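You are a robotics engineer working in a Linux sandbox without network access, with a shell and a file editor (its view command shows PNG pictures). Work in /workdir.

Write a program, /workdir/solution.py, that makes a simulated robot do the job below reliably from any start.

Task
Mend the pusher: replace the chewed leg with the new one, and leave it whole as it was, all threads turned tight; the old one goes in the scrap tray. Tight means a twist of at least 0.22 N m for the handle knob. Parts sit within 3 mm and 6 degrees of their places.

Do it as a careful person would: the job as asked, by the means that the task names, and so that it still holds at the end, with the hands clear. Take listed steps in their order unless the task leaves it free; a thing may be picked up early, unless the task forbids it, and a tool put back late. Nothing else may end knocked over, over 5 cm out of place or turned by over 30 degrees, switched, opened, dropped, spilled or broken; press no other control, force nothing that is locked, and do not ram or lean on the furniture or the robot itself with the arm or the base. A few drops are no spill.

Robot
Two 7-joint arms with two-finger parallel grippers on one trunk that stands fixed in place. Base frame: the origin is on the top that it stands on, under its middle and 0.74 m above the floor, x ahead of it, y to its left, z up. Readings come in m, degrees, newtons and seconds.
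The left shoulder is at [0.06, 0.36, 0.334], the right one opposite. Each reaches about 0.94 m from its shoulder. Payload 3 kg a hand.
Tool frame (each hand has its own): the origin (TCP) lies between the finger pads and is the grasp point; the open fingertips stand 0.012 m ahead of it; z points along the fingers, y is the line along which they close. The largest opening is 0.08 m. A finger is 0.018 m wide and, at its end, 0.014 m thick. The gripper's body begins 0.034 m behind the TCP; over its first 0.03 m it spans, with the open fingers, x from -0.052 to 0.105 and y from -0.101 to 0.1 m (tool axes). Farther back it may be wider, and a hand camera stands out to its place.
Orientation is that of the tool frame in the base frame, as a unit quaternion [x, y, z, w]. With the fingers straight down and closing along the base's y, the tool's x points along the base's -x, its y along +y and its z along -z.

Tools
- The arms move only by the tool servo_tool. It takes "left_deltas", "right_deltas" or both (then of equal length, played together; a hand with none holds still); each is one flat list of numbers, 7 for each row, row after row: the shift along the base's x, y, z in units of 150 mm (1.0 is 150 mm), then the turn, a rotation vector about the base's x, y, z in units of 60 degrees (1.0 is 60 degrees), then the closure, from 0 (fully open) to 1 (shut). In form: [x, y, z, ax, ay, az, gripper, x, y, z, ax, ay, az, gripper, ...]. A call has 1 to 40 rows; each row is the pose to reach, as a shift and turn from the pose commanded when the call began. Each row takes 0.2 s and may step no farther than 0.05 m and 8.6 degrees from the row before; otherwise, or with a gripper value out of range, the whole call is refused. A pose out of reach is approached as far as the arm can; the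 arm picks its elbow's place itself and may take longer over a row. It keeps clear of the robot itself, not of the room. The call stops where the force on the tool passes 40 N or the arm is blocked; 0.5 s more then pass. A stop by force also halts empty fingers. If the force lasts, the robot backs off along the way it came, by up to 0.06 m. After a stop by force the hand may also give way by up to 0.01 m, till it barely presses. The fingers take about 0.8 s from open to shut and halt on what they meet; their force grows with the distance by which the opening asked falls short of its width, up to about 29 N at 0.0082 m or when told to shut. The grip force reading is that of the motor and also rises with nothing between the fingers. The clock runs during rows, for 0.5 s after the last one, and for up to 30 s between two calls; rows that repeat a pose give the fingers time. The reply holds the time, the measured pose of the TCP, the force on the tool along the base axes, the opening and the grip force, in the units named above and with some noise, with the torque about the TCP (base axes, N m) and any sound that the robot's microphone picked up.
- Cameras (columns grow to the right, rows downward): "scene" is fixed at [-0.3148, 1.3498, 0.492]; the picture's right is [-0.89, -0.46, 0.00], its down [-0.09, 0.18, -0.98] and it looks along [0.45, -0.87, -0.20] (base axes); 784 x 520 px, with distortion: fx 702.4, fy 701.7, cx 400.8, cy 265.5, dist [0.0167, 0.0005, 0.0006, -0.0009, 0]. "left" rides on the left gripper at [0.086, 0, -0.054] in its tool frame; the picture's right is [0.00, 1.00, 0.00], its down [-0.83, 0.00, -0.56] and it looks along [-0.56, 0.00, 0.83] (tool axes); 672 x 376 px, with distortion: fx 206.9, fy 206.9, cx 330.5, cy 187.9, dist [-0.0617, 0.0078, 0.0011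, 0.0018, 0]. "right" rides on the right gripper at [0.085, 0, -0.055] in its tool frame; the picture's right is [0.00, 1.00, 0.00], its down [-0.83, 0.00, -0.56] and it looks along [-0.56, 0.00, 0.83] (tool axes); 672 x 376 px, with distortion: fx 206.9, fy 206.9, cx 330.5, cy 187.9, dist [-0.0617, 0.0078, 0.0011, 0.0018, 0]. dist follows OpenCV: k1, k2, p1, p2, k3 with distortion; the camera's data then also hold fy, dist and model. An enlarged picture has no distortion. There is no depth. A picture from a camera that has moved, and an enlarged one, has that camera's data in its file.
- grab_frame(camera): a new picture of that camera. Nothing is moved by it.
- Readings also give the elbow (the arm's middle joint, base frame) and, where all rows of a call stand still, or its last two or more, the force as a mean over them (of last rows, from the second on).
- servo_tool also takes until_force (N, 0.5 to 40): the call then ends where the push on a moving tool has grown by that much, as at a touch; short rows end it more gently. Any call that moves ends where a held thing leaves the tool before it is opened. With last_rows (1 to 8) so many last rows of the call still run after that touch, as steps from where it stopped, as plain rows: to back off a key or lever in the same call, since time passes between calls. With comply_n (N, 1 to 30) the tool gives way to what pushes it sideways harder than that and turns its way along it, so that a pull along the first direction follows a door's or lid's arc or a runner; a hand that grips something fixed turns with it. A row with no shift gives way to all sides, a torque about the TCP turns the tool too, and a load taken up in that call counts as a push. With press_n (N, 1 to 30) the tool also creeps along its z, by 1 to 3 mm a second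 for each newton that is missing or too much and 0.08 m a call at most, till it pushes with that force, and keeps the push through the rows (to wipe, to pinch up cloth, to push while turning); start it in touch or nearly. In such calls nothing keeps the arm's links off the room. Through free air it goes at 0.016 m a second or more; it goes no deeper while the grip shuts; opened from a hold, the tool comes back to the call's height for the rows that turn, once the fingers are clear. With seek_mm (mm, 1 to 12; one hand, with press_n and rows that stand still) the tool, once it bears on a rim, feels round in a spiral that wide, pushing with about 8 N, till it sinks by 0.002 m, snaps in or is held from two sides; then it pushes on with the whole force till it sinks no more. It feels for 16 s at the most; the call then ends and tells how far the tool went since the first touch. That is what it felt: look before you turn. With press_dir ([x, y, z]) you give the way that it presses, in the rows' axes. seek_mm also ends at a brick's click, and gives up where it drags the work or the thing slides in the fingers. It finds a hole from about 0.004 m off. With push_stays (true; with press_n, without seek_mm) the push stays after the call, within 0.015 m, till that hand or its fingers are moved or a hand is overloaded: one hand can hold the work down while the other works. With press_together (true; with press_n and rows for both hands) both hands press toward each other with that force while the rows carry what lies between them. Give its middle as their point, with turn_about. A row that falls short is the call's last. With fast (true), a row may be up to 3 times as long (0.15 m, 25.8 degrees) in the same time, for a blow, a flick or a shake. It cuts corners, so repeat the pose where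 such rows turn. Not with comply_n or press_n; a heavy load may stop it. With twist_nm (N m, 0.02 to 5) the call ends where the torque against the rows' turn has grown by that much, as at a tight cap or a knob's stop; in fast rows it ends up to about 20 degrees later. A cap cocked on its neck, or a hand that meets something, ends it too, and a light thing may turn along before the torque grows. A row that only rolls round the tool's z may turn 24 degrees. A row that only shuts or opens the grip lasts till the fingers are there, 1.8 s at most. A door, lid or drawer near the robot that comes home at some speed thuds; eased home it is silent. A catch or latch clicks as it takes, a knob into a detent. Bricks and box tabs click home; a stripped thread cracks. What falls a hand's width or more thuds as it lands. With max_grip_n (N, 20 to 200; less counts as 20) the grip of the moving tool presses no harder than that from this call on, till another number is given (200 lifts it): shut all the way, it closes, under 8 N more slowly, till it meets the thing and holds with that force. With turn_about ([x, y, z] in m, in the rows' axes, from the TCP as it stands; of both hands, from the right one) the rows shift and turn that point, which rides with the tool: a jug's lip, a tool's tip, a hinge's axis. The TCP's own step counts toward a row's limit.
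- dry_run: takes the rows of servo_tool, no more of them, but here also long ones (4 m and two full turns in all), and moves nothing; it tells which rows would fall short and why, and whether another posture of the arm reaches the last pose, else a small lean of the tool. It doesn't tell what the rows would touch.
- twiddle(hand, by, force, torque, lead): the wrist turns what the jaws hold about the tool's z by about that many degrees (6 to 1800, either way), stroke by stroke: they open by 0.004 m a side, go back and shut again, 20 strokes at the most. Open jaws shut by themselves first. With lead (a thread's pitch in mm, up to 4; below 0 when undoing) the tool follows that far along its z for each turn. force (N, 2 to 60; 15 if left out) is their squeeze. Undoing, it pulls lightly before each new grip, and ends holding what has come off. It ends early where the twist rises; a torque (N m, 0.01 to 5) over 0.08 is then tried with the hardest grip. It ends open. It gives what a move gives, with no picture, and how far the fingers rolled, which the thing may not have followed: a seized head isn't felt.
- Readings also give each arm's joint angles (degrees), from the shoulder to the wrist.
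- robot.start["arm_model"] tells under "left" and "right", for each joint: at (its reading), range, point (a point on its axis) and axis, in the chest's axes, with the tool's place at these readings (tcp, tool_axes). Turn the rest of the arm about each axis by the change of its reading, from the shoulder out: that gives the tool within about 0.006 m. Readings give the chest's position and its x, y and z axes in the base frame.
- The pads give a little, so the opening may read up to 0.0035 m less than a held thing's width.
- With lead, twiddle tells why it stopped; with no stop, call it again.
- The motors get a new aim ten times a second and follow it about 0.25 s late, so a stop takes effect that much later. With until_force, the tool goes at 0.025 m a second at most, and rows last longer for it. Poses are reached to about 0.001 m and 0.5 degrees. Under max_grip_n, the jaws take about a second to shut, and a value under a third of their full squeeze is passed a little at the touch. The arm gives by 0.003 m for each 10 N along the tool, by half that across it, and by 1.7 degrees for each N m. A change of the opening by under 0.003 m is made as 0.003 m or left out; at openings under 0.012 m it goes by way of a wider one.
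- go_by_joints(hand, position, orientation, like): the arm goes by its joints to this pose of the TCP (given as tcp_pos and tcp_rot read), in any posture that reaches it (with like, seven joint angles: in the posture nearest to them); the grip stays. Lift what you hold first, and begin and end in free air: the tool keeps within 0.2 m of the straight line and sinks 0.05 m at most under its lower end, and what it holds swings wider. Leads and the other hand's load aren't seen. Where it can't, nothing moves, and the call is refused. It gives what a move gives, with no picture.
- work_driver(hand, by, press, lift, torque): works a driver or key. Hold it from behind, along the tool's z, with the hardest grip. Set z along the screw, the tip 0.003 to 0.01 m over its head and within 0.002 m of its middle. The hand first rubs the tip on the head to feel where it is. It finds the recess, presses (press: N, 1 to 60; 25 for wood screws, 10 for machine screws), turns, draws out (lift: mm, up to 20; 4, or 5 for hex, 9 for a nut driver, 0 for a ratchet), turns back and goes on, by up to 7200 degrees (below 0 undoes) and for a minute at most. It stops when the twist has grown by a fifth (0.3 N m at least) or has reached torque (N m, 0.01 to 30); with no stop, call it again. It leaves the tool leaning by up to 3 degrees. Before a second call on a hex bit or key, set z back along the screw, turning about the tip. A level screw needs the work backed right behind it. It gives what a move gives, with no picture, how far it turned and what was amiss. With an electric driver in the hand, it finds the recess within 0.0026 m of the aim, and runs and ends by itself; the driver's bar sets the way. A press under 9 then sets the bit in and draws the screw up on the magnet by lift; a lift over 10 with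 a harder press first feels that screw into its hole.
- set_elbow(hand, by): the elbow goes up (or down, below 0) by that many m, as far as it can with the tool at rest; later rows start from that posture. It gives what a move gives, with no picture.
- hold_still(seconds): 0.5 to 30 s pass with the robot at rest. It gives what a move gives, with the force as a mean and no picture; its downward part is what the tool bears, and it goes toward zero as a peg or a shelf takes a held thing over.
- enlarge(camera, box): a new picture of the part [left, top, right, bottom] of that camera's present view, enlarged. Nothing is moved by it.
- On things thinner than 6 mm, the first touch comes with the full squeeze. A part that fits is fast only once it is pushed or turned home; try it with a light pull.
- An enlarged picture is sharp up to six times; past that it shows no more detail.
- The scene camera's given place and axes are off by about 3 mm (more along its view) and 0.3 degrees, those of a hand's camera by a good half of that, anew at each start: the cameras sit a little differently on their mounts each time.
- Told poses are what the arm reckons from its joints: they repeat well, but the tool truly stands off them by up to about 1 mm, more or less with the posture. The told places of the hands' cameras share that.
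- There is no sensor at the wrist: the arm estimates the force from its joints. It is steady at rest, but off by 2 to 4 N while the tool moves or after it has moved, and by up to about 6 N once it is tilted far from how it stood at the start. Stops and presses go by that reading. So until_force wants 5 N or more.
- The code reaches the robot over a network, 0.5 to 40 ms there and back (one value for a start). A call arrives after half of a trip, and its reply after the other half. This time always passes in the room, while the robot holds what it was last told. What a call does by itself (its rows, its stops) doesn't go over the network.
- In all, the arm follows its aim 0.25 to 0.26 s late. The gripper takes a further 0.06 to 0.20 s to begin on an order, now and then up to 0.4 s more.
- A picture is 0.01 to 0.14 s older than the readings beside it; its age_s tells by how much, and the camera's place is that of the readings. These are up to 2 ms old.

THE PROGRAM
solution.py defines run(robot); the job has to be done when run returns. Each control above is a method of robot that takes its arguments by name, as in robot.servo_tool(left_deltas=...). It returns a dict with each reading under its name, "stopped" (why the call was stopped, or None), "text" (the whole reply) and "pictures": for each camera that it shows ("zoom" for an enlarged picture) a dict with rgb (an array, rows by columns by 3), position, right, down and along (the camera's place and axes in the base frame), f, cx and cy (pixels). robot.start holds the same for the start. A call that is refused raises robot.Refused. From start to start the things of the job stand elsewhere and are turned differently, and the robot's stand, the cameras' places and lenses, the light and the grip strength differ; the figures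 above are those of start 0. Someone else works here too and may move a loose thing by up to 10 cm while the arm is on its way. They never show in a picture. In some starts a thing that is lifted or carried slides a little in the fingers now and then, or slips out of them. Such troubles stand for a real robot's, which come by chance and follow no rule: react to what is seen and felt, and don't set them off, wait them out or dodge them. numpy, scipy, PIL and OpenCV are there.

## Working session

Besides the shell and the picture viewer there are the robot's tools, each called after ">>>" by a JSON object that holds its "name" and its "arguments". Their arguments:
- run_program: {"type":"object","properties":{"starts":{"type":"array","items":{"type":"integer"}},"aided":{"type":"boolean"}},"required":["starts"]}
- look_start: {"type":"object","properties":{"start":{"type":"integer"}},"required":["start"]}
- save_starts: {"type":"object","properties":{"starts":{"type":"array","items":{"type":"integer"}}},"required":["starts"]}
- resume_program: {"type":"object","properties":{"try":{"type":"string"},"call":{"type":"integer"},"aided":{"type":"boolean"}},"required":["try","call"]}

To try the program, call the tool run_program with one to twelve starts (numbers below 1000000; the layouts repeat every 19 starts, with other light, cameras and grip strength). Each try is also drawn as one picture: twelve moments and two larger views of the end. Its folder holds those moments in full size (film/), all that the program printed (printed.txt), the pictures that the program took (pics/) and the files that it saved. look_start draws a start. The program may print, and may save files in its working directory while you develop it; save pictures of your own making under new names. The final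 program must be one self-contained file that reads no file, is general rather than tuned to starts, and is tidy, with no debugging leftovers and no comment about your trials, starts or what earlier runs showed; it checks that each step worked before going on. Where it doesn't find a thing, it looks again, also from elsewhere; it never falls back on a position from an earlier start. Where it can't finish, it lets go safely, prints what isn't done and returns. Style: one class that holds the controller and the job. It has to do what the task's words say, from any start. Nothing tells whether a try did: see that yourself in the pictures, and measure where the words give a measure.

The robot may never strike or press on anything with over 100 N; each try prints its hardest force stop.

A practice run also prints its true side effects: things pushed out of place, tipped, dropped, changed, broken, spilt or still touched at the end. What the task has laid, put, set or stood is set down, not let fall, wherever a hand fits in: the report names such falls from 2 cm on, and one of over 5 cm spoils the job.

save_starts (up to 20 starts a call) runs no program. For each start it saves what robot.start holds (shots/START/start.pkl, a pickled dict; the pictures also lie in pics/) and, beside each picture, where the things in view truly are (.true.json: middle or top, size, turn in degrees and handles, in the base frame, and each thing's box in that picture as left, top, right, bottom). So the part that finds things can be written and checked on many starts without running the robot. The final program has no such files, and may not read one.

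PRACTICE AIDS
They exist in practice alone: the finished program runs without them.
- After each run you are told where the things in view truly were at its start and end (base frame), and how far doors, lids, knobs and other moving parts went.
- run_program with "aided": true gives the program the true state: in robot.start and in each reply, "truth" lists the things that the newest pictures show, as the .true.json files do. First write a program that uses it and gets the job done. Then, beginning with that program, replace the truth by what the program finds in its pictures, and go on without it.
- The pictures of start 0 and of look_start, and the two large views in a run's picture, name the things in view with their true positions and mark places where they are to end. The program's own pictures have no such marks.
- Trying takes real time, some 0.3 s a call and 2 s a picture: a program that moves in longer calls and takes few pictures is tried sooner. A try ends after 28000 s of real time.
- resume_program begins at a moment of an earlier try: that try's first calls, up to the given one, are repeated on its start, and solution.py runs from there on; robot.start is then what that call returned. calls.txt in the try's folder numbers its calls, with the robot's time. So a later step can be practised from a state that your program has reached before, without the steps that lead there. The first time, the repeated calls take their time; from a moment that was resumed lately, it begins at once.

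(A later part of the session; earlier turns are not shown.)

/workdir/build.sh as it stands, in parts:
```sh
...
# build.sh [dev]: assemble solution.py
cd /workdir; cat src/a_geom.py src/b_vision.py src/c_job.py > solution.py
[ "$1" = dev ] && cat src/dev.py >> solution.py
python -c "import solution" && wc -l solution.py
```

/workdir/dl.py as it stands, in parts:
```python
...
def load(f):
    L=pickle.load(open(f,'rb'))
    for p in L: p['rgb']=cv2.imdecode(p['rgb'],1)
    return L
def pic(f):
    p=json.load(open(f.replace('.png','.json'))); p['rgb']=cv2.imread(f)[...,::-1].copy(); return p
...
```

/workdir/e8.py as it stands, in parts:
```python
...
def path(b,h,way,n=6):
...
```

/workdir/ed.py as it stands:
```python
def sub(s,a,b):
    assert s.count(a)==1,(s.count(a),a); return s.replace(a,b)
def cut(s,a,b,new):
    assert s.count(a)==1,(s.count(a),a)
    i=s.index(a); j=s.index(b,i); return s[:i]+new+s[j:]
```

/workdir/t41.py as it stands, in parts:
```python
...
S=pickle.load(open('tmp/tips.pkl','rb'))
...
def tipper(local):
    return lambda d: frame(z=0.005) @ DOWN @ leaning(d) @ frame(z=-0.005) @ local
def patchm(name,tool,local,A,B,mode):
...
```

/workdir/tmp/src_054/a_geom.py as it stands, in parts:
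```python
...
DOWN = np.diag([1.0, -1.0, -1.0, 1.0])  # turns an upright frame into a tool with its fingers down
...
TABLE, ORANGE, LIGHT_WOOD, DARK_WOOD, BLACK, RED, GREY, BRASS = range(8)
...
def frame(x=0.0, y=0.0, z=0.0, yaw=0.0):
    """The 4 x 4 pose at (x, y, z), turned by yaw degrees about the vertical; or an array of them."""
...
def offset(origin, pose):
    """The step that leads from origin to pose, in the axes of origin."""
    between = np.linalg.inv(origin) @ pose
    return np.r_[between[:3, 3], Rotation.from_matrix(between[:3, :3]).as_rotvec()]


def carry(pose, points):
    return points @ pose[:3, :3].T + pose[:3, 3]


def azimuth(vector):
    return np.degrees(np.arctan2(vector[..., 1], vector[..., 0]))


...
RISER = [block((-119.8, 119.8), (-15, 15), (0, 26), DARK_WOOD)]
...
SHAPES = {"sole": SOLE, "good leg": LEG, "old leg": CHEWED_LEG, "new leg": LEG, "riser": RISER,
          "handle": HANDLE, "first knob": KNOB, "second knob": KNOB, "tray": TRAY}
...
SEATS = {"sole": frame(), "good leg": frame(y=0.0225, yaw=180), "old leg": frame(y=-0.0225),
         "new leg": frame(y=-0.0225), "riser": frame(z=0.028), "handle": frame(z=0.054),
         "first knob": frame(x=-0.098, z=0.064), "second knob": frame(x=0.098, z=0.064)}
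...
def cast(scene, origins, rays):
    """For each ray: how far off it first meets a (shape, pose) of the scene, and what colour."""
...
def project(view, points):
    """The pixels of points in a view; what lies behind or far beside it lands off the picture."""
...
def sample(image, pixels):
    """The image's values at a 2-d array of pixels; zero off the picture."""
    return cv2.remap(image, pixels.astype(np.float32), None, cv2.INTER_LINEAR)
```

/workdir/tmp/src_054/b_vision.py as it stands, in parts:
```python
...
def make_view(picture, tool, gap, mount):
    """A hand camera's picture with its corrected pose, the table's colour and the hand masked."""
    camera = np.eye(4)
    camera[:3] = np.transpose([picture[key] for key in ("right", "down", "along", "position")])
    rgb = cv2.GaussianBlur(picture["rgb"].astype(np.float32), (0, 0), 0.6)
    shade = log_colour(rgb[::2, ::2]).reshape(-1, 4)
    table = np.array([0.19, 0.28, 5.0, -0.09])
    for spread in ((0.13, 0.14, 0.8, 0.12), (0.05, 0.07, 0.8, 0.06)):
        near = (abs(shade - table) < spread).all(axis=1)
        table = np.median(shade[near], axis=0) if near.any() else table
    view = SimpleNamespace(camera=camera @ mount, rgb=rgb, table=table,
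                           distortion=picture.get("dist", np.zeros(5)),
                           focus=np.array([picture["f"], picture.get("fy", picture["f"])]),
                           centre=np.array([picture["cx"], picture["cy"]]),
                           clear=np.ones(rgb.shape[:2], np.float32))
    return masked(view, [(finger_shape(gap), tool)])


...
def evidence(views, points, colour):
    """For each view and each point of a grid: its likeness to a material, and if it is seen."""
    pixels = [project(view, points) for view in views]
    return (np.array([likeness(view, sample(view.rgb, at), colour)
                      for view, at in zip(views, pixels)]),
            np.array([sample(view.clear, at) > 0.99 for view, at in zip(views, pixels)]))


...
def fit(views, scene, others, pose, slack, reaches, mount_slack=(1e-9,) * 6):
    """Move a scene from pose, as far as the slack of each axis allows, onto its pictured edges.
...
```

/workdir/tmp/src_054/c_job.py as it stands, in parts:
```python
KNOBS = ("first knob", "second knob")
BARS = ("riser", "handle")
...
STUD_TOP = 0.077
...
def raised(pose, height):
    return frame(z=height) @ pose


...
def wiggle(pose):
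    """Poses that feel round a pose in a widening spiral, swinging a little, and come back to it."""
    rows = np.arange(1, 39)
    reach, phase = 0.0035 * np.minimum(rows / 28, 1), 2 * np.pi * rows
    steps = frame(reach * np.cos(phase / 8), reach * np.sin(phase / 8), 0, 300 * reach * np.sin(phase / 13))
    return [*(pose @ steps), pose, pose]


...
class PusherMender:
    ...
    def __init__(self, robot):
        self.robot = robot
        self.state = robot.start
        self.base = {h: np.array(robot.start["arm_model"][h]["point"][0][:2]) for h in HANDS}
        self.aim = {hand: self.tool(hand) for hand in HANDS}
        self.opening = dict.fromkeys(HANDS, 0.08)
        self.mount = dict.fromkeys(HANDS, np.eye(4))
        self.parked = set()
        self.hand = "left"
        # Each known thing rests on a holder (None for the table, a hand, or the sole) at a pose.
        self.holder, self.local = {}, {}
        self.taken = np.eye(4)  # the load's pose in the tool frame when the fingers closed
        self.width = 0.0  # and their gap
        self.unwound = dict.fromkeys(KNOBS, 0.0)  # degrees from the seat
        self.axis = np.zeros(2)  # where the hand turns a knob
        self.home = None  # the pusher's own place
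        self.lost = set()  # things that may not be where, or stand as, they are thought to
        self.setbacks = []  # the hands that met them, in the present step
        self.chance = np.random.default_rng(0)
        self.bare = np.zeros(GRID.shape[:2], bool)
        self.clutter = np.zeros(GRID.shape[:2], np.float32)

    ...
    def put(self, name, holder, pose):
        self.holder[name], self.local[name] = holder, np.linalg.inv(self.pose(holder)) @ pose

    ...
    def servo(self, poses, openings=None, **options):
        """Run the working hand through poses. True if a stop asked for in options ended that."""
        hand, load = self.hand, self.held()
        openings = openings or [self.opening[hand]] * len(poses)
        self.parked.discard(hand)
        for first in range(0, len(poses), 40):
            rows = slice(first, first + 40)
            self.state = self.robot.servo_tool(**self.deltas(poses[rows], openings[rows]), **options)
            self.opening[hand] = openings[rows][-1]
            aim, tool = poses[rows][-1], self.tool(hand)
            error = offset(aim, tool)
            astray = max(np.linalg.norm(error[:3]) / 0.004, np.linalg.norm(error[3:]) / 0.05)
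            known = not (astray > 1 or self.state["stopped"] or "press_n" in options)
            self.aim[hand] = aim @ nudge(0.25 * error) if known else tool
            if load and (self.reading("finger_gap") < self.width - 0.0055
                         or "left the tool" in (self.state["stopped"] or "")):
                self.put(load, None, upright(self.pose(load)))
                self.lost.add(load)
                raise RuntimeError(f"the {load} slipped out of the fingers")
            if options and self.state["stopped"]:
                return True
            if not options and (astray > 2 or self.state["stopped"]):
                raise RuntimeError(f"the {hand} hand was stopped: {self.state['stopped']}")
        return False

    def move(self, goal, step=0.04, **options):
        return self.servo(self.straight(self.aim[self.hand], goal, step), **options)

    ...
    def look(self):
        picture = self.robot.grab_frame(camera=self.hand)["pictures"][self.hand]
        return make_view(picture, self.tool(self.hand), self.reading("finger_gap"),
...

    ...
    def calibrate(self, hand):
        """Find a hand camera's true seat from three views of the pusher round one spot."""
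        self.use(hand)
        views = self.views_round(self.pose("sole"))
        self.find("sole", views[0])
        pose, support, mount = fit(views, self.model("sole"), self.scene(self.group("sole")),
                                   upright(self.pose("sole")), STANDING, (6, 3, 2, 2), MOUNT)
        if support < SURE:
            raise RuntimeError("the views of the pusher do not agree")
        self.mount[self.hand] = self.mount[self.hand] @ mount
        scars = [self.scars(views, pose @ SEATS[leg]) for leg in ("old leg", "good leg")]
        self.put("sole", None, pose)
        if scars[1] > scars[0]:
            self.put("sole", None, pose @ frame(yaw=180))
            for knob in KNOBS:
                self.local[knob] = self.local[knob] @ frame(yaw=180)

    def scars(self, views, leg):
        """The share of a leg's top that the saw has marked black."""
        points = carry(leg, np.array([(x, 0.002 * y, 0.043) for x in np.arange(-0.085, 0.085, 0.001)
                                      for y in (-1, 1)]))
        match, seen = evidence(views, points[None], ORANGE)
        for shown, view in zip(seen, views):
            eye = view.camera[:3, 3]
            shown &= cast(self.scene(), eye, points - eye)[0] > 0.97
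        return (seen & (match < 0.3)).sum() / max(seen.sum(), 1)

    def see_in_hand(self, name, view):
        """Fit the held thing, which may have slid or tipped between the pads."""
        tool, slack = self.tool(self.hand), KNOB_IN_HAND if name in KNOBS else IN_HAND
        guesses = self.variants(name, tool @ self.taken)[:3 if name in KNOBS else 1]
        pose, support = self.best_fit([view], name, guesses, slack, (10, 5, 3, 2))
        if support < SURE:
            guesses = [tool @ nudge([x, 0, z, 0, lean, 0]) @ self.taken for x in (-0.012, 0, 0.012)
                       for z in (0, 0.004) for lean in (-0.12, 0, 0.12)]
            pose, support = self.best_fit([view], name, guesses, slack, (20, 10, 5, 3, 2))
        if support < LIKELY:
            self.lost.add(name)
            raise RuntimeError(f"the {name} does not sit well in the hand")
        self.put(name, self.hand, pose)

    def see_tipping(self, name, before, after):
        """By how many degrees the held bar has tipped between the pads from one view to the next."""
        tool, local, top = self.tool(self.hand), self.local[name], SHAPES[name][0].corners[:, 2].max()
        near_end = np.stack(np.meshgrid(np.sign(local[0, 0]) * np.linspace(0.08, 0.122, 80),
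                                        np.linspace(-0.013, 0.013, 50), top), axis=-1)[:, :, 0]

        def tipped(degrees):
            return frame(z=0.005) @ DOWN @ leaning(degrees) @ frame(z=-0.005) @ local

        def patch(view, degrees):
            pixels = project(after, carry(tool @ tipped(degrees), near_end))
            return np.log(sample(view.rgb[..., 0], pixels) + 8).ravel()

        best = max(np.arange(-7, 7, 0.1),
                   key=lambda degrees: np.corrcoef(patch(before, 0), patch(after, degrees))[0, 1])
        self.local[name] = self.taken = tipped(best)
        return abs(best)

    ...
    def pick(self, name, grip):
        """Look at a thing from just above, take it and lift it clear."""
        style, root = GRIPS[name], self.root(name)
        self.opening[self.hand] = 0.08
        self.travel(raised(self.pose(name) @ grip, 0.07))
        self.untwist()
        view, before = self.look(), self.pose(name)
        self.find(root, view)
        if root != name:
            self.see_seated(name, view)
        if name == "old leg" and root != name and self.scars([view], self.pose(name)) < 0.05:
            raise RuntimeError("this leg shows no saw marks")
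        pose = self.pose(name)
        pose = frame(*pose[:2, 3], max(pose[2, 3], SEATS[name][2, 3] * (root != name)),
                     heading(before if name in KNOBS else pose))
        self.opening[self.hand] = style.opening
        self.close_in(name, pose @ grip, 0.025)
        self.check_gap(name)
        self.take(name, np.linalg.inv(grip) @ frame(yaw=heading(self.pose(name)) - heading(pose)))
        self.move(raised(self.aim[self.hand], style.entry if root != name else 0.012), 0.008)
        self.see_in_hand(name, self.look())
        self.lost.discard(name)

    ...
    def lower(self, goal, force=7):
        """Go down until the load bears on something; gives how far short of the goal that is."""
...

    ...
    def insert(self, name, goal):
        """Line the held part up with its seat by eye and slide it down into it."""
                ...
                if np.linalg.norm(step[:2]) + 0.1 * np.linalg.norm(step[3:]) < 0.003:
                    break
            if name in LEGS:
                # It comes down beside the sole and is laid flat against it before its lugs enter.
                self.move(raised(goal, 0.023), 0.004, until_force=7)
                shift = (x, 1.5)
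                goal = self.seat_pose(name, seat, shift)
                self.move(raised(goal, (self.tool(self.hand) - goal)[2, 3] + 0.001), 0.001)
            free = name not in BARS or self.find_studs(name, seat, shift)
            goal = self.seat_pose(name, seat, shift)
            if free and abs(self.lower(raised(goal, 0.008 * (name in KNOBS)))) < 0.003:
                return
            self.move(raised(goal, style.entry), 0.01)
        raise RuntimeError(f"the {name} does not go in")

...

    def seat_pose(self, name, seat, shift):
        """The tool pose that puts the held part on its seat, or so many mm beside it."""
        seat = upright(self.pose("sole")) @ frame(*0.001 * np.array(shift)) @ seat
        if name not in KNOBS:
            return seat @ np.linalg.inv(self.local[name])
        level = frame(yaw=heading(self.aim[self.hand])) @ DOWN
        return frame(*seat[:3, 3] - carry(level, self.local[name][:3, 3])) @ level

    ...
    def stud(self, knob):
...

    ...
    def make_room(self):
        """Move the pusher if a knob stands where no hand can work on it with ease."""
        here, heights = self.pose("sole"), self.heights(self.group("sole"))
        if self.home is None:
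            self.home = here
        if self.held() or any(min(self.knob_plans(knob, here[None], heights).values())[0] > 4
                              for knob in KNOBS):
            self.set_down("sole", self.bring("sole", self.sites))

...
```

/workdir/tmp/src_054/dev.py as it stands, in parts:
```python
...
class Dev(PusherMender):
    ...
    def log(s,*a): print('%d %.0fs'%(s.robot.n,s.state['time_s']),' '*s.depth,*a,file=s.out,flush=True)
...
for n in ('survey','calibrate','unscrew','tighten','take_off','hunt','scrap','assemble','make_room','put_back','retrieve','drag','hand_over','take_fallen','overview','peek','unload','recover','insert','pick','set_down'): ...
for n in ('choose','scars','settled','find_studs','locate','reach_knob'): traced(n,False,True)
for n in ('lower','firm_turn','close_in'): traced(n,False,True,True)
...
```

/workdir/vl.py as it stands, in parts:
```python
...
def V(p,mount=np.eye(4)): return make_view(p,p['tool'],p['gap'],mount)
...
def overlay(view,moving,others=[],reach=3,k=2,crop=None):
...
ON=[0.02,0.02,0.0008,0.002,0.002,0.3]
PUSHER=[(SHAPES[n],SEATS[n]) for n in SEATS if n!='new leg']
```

```bash
cd /workdir && cat > t42.py <<'EOF'
from t41 import *
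R={(r[0],r[1]):r for r in pickle.load(open('tmp/tipres0.pkl','rb'))+pickle.load(open('tmp/tipres1.pkl','rb'))}
E={'riser':[],'handle':[]}; prev=None
for s in S:
    a,b,name=s['a'],s['b'],s['name']; r=R[s['run'][5:],b['call']]
    if prev!=(s['run'],a['call']): local=np.linalg.inv(a['tool'])@a['poses'][name]; cum=np.zeros(5)
    prev=(s['run'],b['call']); cum+=r[3:8]
    E[name].append([abs(np.degrees((b['tool']@tipper(local)(c))[2,0]))-r[-1] for c in cum])
for n in E:
    X=np.array(E[n]); X=X[~np.isnan(X[:,0])]; print(n,'mean',X.mean(0).round(2),'std',X.std(0).round(2),'max',abs(X).max(0).round(1))
# start 121
P='runs/054_start121/pics/%d_left.png'
def toolof(p):
    cam=np.eye(4); cam[:3]=np.transpose([p[k] for k in('right','down','along','position')]); return cam
ref=S[0]['a']; 
for s in S:
    if s['a']['hand']=='left': ref=s['a']; break
C=np.linalg.inv(ref['tool'])@toolof(ref)
def v(n):
    p=pic(P%n); p['tool']=toolof(p)@np.linalg.inv(C); p['gap']=0.03; return V(p),p['tool']
local=np.linalg.inv(frame(x=0.034,z=0.030)@DOWN)
for a,b in((612,615),(615,617),(617,619)):
    (A,_),(B,t)=v(a),v(b); print(a,b,[round(patchm('riser',t,local,A,B,k),1) for k in range(4)])
EOF
python t42.py
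cat > t43.py <<'EOF'
from vl import *
import glob,pickle
def scars_old(views,leg,scene):
    points = carry(leg, np.array([(x, 0.002 * y, 0.043) for x in np.arange(-0.085, 0.085, 0.001) for y in (-1, 1)]))
    match, seen = evidence(views, points[None], ORANGE)
    for shown, view in zip(seen, views):
        eye = view.camera[:3, 3]; shown &= cast(scene, eye, points - eye)[0] > 0.97
    return (seen & (match < 0.3)).sum() / max(seen.sum(), 1)
def scars_new(views,leg,scene,th):
    points = carry(leg, np.array([(x, -0.002, 0.043) for x in np.arange(-0.1, 0.1, 0.001)]))
    marks=[]
    for view in views:
        eye, pixels = view.camera[:3, 3], project(view, points)[None]
        seen = (sample(view.clear, pixels)[0] > 0.99) & (cast(scene, eye, points - eye)[0] > 0.97)
        red = np.log(sample(view.rgb[..., 0], pixels)[0] + 8)
        marks += list(ndimage.black_tophat(red, 17)[ndimage.binary_erosion(seen,iterations=4)] > th)
    return sum(marks)/max(len(marks),1)
out=[]
def test(tag,views,pose,scene=None):
    scene=scene or [(s,pose@p) for s,p in PUSHER]
    out.append((tag,[scars_old(views,pose@SEATS[l],scene) for l in('old leg','good leg')]+[scars_new(views,pose@SEATS[l],scene,th) for th in (0.25,0.4) for l in('old leg','good leg')]))
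for run in sorted(glob.glob('runs/04[0-3]_*')+glob.glob('runs/05[23]_*')):
    try: L=pickle.load(open(run+'/log.pkl','rb'))
    except Exception: continue
    def vw(p): q=dict(p); q['rgb']=cv2.imdecode(p['rgb'],1); return V(q,L[-1]['mount'] if L[-1]['hand']==p['hand'] else next((x['mount'] for x in L[::-1] if x['hand']==p['hand'])))
    near=[i for i,p in enumerate(L[:16]) if abs(p['tool'][2,3]-0.21)<0.004][:6]
    if len(near)<6: continue
    pose=L[near[-1]+1]['poses']['sole']
    for k in(0,3): test(('cal',run),[vw(L[i]) for i in near[k:k+3]],pose)
    for p in L:
        if any(f[0]=='old leg' and p['holder']['old leg']=='sole' for f in p['fits']) and p['holder'].get('riser') is None:
            f=p['fits'][-1]; test(('pick',run),[vw(p)],f[5]['sole'],[(SHAPES[n],f[5][n]) for n in f[5]]); break
for kind in('cal','pick'):
    X=np.array([o[1] for o in out if o[0][0]==kind]); print(kind,len(X),'min',X.min(0).round(2),'max',X.max(0).round(2),'least margin',(X[:,::2]-X[:,1::2]).min(0).round(2))
for h,ns in(('left',(28,31,35)),('right',(42,45,49))):
    views=[make_view(pic('runs/054_start113/pics/%03d_%s.png'%(n,h)),frame(z=5),0.08,np.eye(4)) for n in ns]
    pose,sup,_=fit(views,PUSHER,[],frame(.244,.13,0,-55),ON,(8,4,2,2)); test(h,views,pose); print(h,round(sup,2),np.round(out[-1][1],2))
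EOF
python t43.py
```

```text
riser mean [-0.2  -0.03 -0.02 -0.03  0.09] std [0.77 0.53 0.51 0.44 0.83] max [2.8 3.3 2.5 2.7 5.9]
handle mean [-0.13 -0.07 -0.09  0.33 -0.08] std [0.45 0.47 0.44 0.61 0.44] max [1.4 1.3 1.3 2.8 1.4]
612 615 [np.float64(-1.9), np.float64(0.8), np.float64(0.9), np.float64(-0.1)]
615 617 [np.float64(-0.1), np.float64(-0.2), np.float64(-0.2), np.float64(-0.3)]
617 619 [np.float64(-0.3), np.float64(-0.0), np.float64(-0.1), np.float64(-0.4)]
cal 100 min [0. 0. 0. 0. 0. 0.] max [0.97 0.15 0.33 0.   0.33 0.  ] least margin [0. 0. 0.]
pick 49 min [0.08 0.   0.22 0.   0.18 0.  ] max [0.36 0.   0.26 0.   0.22 0.  ] least margin [0.08 0.22 0.18]
left 0.35 [0.34 0.23 0.2  0.   0.16 0.  ]
right 0.38 [0.41 0.17 0.12 0.01 0.11 0.01]
```

```bash
cd /workdir && cat > t44.py <<'EOF'
from t41 import *
R={(r[0],r[1]):r for r in pickle.load(open('tmp/tipres0.pkl','rb'))+pickle.load(open('tmp/tipres1.pkl','rb'))}
prev=None; ims=[]
for s in S:
    a,b,name=s['a'],s['b'],s['name']; r=R[s['run'][5:],b['call']]
    if prev!=(s['run'],a['call']): local=np.linalg.inv(a['tool'])@a['poses'][name]; cum=np.zeros(5); k=0
    prev=(s['run'],b['call']); cum+=r[3:8]; k+=1
    w=np.degrees((b['tool']@tipper(local)(cum[2]))[2,0])
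    if abs(abs(w)-r[-1])>1.05:
        print(r[0],r[1],name[0],k,'pred %.1f true %.1f>%.1f'%(w,r[-2],r[-1]),np.round(r[3:8],1))
        if name=='riser' and len(ims)<8:
            for p in(a,b): ims.append(cv2.resize(np.uint8(255*(cv2.imdecode(p['rgb'],1)[10:376,255:415,::-1]/255.)**0.6),None,fx=1.25,fy=1.25))
cv2.imwrite('tmp/m1.png',np.hstack(ims))
EOF
python t44.py
```

```text
051_start100 404 r 3 pred 1.3 true 1.2>2.6 [-1.6 -1.1 -0.9 -1.9 -0.6]
051_start100 440 r 3 pred -1.4 true 0.5>0.2 [ 0.1  0.5  0.5 -0.   1.7]
051_start101 498 h 1 pred 0.1 true 1.0>1.2 [-0.3 -0.2 -0.2 -0.5 -0.1]
051_start101 500 h 2 pred 0.2 true 1.2>1.4 [-0.  -0.  -0.  -0.  -0.1]
051_start101 536 h 1 pred -1.8 true 1.0>0.7 [-1.6 -2.1 -2.  -2.5 -1.8]
051_start101 574 h 2 pred -0.0 true 1.4>1.2 [-0.1 -0.3 -0.3 -0.  -0.4]
051_start101 576 h 3 pred 0.3 true 1.2>1.4 [-0.  -0.  -0.  -0.2 -0. ]
051_start101 709 h 1 pred -1.8 true 1.0>0.7 [-1.8 -1.9 -1.9 -2.8 -2.2]
051_start101 713 h 3 pred -0.0 true 0.7>1.2 [-0.1 -0.  -0.  -0.5 -0. ]
051_start101 830 h 2 pred -1.4 true 0.2>0.2 [-1.  -1.4 -1.1 -1.  -0.7]
051_start103 392 r 3 pred 1.4 true 0.5>0.2 [-0.1  0.5  0.6 -0.1  0.2]
051_start105 350 r 1 pred -4.7 true 2.1>3.1 [-5.6 -4.8 -4.8 -5.5 -4.1]
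051_start105 352 r 2 pred -3.7 true 3.1>2.4 [-4.7 -4.1 -4.  -4.7 -4.4]
051_start105 407 r 3 pred -0.8 true 1.7>3.3 [-1.7  0.8  0.1 -1.6 -2.1]
051_start105 420 r 1 pred 1.7 true 0.5>0.2 [0.5 1.5 1.4 0.9 0.8]
051_start105 422 r 2 pred 1.6 true 0.2>0.2 [0.3 0.6 0.6 0.9 0.7]
051_start105 424 r 3 pred 1.8 true 0.2>0.7 [0.1 0.3 0.3 0.1 0.4]
051_start107 523 r 3 pred -1.1 true 0.0>-0.0 [0.1 0.1 0.1 0.1 0.2]
053_start8 605 h 3 pred -0.1 true 1.0>1.2 [-0.  -0.  -0.  -0.1 -0. ]
```

View /workdir/tmp/m1.png

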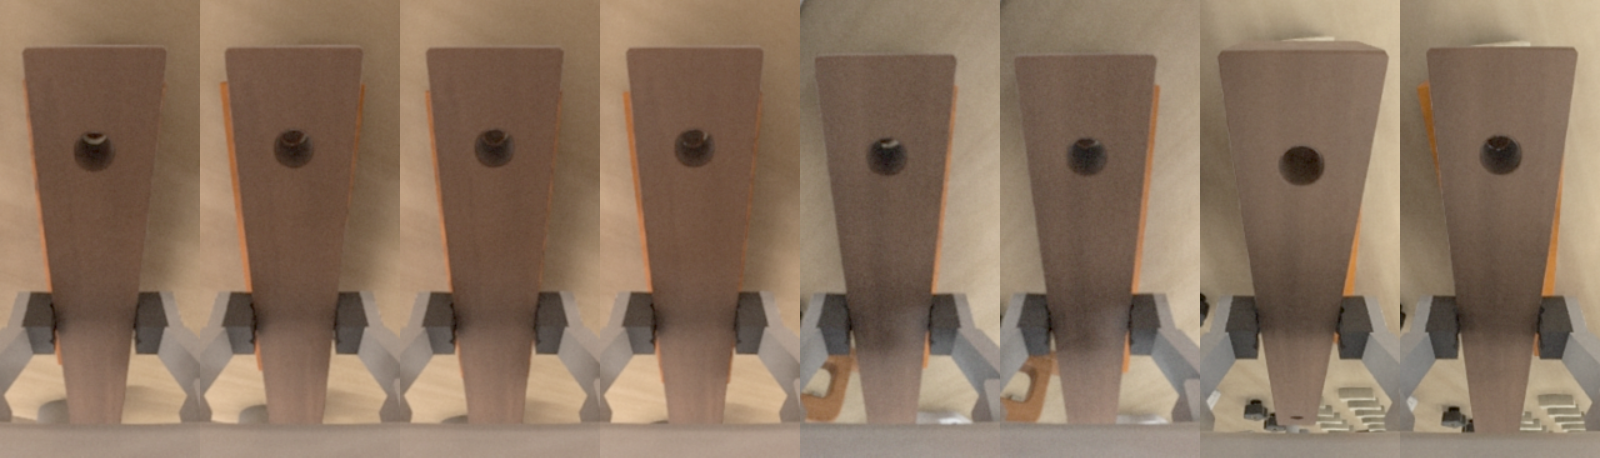

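```bash
cd /workdir && cat > t45.py <<'EOF'
from t41 import *
IN_HAND = (0.004, 0.0007, 0.002, 0.005, 0.03, 0.005)
MOUNT = (0.0015, 0.0015, 0.0015, 0.003, 0.003, 0.003)
P='runs/054_start121/pics/%03d_left.png'
fs=sorted(glob.glob('runs/054_start121/pics/*_left.png'))[1:9]; print([f[-12:-9] for f in fs])
def cam(p):
    c=np.eye(4); c[:3]=np.transpose([p[k] for k in('right','down','along','position')]); return c
p0=pic('runs/054_start121/pics/000_left.png'); c0=cam(p0)
# tool from camera: level tool at the start
yaw=azimuth(-c0[:3,2]); C=np.linalg.inv(frame(*c0[:3,3],yaw)@DOWN@frame(-0.086,0,0.054))@c0
def v(f,gap,mount=np.eye(4)):
    p=pic(f); p['tool']=cam(p)@np.linalg.inv(C); p['gap']=gap; return V(p,mount),p['tool']
near=[f for f in fs if abs(v(f,.08)[1][2,3]-0.21)<0.005][:3]
pose,sup,mount=fit([v(f,.08)[0] for f in near],PUSHER,[],frame(.243,-.064,0,-124),ON,(8,6,3,2,2),MOUNT); print(len(near),sup,offset(np.eye(4),mount))
local=np.linalg.inv(frame(x=0.034,z=0.029)@DOWN); ims=[]
for n in(603,607,610,612,615,617,619):
    view,t=v(P%n,0.03,mount); others=[(SHAPES[k],frame(.245,-.064,0,-122)@SEATS[k]) for k in('sole','good leg','new leg')]
    pose,sup,_=fit([view],[(RISER,np.eye(4))],others,t@local,IN_HAND,(10,5,3,2)); o=offset(t@local,pose)
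    print(n,'sup %.2f'%sup,(o[:3]*1000).round(1),np.degrees(o[3:]).round(1),'world %.1f z %.1f'%(np.degrees(pose[2,0]),pose[2,3]*1000))
    ims.append(overlay(view,[(RISER,pose)],others)[20:740,520:820])
cv2.imwrite('tmp/m1.png',np.hstack(ims[::2]+ims[3:4]))
EOF
python t45.py
```

```text
['009', '013', '016', '020', '024', '028', '031', '183']
3 0.8034694782964823 [-0.0005  0.0012 -0.0002 -0.0015  0.0006  0.0006]
603 sup 0.85 [ 1.7 -0.3 -1. ] [0.  0.1 0. ] world 0.0 z 11.9
607 sup 0.54 [ 1.2 -0.1 -1. ] [0.  0.7 0. ] world -0.7 z 99.0
610 sup 0.92 [ 1.1 -0.2 -1. ] [0.  0.7 0. ] world -0.2 z 88.6
612 sup 0.92 [ 1.1 -0.2 -1.1] [0.  0.7 0. ] world -0.1 z 83.8
615 sup 0.73 [ 1.8  0.5 -0.8] [-0.  -0.3 -0.1] world 1.0 z 73.3
617 sup 0.80 [ 1.7  0.4 -0.5] [-0.  -0.1 -0.1] world 2.4 z 72.4
619 sup 0.71 [1.6 0.5 0.4] [-0.  -0.1 -0. ] world 2.4 z 70.2
```

View /workdir/tmp/m1.png

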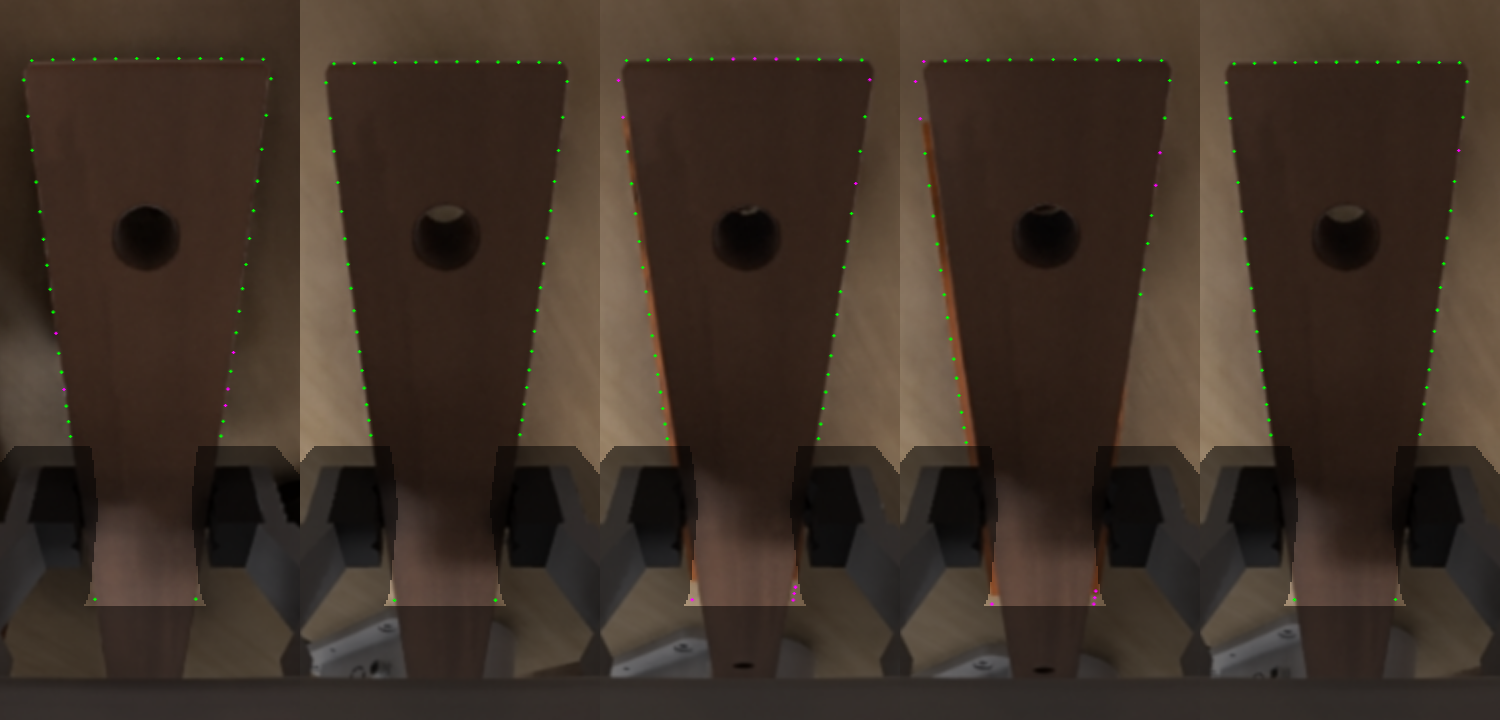

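```bash
cd /workdir && cat > solution.py <<'EOF'
import numpy as np
def run(robot):
    def show(r,tag):
        g=robot.grab_frame(camera='left')
        print(tag,'z',r['left_tcp_pos'][2],'F',r['left_contact_force'],(r['stopped'] or '')[:30],*[(t['name'][-4:],t['centre'],t['foot_top_z']) for t in g['truth'] if t['name'] in('riser','pusher sole')])
        return r['left_tcp_pos'][2]
    z=show(robot.hold_still(seconds=0.5),'start')
    def go(z,goal,step,f):
        n=int(np.ceil((z-goal)/step)); rows=[]
        for k in range(1,n+1): rows+=[0,0,(goal-z)*k/n/0.15,0,0,0,1]
        return show(robot.servo_tool(left_deltas=rows,until_force=f),f)
    z=go(z,0.064,0.004,15)
    if z>0.0545: z=go(z,0.053,0.002,15)
    if z>0.0545: z=go(z,0.053,0.002,15)
EOF
```

```text
(no output)
```

>>> {"name": "resume_program", "arguments": {"try": "054_start121", "call": 566, "aided": true}}

```text
start 121: the program ran to its end; ended at 953 s after 8 calls; force stops 0; side effects: pb riser is still touched; picture: runs/057_start121/film.png
truly, at the start (base frame, m): pusher sole middle [0.243, -0.064, 0.039], turned -124.0 degrees; leg middle [0.368, -0.287, 0.022], turned -142.0 degrees; leg middle [0.257, -0.074, 0.022], turned 56.0 degrees; riser middle [0.243, -0.064, 0.041], turned -124.0 degrees; pusher handle middle [0.243, -0.064, 0.092], turned -124.0 degrees; handle knob middle [0.297, 0.017, 0.076], turned -124.0 degrees; handle knob middle [0.187, -0.145, 0.076], turned -124.0 degrees; scrap top [0.452, -0.008, 0.004], turned 88.0 degrees; pusher leaflet middle [0.624, 0.04, 0.133], turned -89.0 degrees; scrap tray middle [0.452, -0.008, 0.015], turned 88.0 degrees
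truly, at the end (base frame, m): pusher sole middle [0.245, -0.064, 0.039], turned -122.0 degrees; leg middle [0.23, -0.055, 0.022], turned -122.0 degrees; leg middle [0.26, -0.073, 0.022], turned 58.0 degrees; riser middle [0.245, -0.065, 0.041], turned -122.0 degrees; pusher handle middle [0.44, 0.241, 0.038], turned -137.0 degrees; handle knob middle [0.34, -0.179, 0.013], turned 130.0 degrees; chewed leg middle [0.453, -0.008, 0.026], turned -92.0 degrees; scrap top [0.452, -0.009, 0.004], turned 88.0 degrees; scrap tray middle [0.452, -0.009, 0.015], turned 88.0 degrees; pusher leaflet middle [0.624, 0.04, 0.133], turned -89.0 degrees
start z 0.0996 F [-1.0, 1.4, 1.6]  ('sole', [0.245, -0.064, 0.039], [0.0, 0.077]) ('iser', [0.245, -0.064, 0.077], [0.054, 0.101])
15 z 0.0638 F [-0.8, 1.2, 0.5]  ('sole', [0.245, -0.064, 0.039], [0.0, 0.077]) ('iser', [0.245, -0.065, 0.044], [0.028, 0.06])
15 z 0.0602 F [-1.7, 0.2, 1.4] stopped in row 6 (left hand):  ('sole', [0.245, -0.064, 0.039], [0.0, 0.077]) ('iser', [0.245, -0.065, 0.041], [0.028, 0.054])
15 z 0.0602 F [-1.2, 0.6, 1.7] stopped in row 4 (left hand):  ('sole', [0.245, -0.064, 0.039], [0.0, 0.077]) ('iser', [0.245, -0.065, 0.041], [0.028, 0.054])
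```

```bash
cd /workdir && cat > tmp/p61.py <<'EOF'
import sys; sys.path.insert(0,'/workdir')
from ed import *
s=open('src/c_job.py').read()
s=cut(s,'''        scars = [self.scars(views, pose @ SEATS[leg])''','''    def see_in_hand(''','''        self.put("sole", None, pose)
        self.home = pose
        self.tell_legs_apart(views)

    def tell_legs_apart(self, views):
        """True if the old leg shows saw marks; if the other does, the sole's frame is turned round."""
        old, good = (self.scars(views, self.pose(leg)) for leg in ("old leg", "good leg"))
        if good > old + 0.03:
            self.home, self.local["sole"] = (pose @ frame(yaw=180) for pose in (self.home, self.pose("sole")))
        return old > good + 0.05

    def scars(self, views, leg):
        """The share of a leg's top that lies in narrow dark bands."""
        points, marks = carry(leg, np.array([(x, -0.002, 0.043) for x in np.arange(-0.1, 0.1, 0.001)])), []
        for view in views:
            eye, pixels = view.camera[:3, 3], project(view, points)[None]
            seen = (sample(view.clear, pixels)[0] > 0.99) & (cast(self.scene(), eye, points - eye)[0] > 0.97)
            dark = ndimage.black_tophat(np.log(sample(view.rgb[..., 0], pixels)[0] + 8), 17) > 0.25
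            marks.extend(dark[ndimage.binary_erosion(seen, iterations=4)])
        return sum(marks) / max(len(marks), 1)

''')
s=sub(s,'''root != name and self.scars([view], self.pose(name)) < 0.05:''','''root != name and not self.tell_legs_apart([view]):''')
s=sub(s,'''        self.home = None  # the pusher's own place''','''        self.home = np.eye(4)  # the pusher's own place''')
s=sub(s,'''        if self.home is None:
            self.home = here
''','')
s=sub(s,'''                                        np.linspace(-0.013, 0.013, 50), top), axis=-1)[:, :, 0]
''','''                                        np.linspace(-0.013, 0.013, 50), top), axis=-1)[:, :, 0]
        # What shows through the outer half of the riser's hole changes as the stud comes in.
        steady = (name != "riser") | (abs(abs(near_end[..., :2]) - (0.102, 0)) > (0.004, 0.008)).any(axis=-1)
''')
s=sub(s,'''            return np.log(sample(view.rgb[..., 0], pixels) + 8).ravel()''','''            return np.log(sample(view.rgb[..., 0], pixels) + 8)[steady]''')
s=cut(s,'''            free = name not in BARS or self.find_studs''','''    def seat_pose(''','''            if (self.thread_on(name, seat, shift) if name in BARS
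                    else abs(self.lower(raised(goal, 0.008 * (name in KNOBS)))) < 0.003):
                return
            self.move(raised(self.seat_pose(name, seat, shift), style.entry), 0.01)
        raise RuntimeError(f"the {name} does not go in")

    def thread_on(self, name, seat, shift):
        """Wiggle the held bar on the tips of the studs and push it down them. True if it gets home.

        An end that rests on a stud tips the bar, which would then wedge on the other stud.
        """
        def at_height(z):
            return raised(self.seat_pose(name, seat, shift), z - seat[2, 3])

        def tipping():
            views.append(self.look())
            return self.see_tipping(name, *views[-2:])

        views = [self.look()]
        self.move(at_height(STUD_TOP - 0.0035), 0.002)
        self.servo(wiggle(at_height(STUD_TOP - 0.0035)))
        tipping()
        for depth in (0.0045, 0.0075):
            stopped = self.move(at_height(STUD_TOP - depth), 0.001, until_force=7)
            if tipping() > 0.7 or stopped:
                break
        else:
            if abs(self.lower(at_height(seat[2, 3]), 15)) < 0.005:
                return True
            tipping()
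        # Its lower end is raised first: drawn off aslant, it would take the sole along.
        bar = self.pose(name)
        self.move(at_height(bar[2, 3] + 0.098 * abs(bar[2, 0])), 0.002)
        return False

''')
s=sub(s,'''            if not options and (astray > 2 or self.state["stopped"]):
''','''            if not options and (astray > 2 or self.state["stopped"]):
                if load:
                    self.lost.add(load)
''')
open('src/c_job.py','w').write(s)
d=open('src/dev.py').read()
d=d.replace("'find_studs'","'thread_on','tell_legs_apart'")
open('src/dev.py','w').write(d)
EOF
python tmp/p61.py && ./build.sh dev && awk 'length>110' src/c_job.py; grep -n "self.lost.add(self.held())\|doubtful" src/c_job.py
```

```text
1946 solution.py
864:        doubtful = name in self.lost
865:        self.travel(raised(goal @ np.linalg.inv(self.local[name]), 0.04 if onto or doubtful else 0.015))
866:        if not (onto or doubtful):
869:        if abs(self.lower(tool, 12 if doubtful else 7)) > 0.006 and not doubtful:
1385:            self.lost.add(self.held())
```

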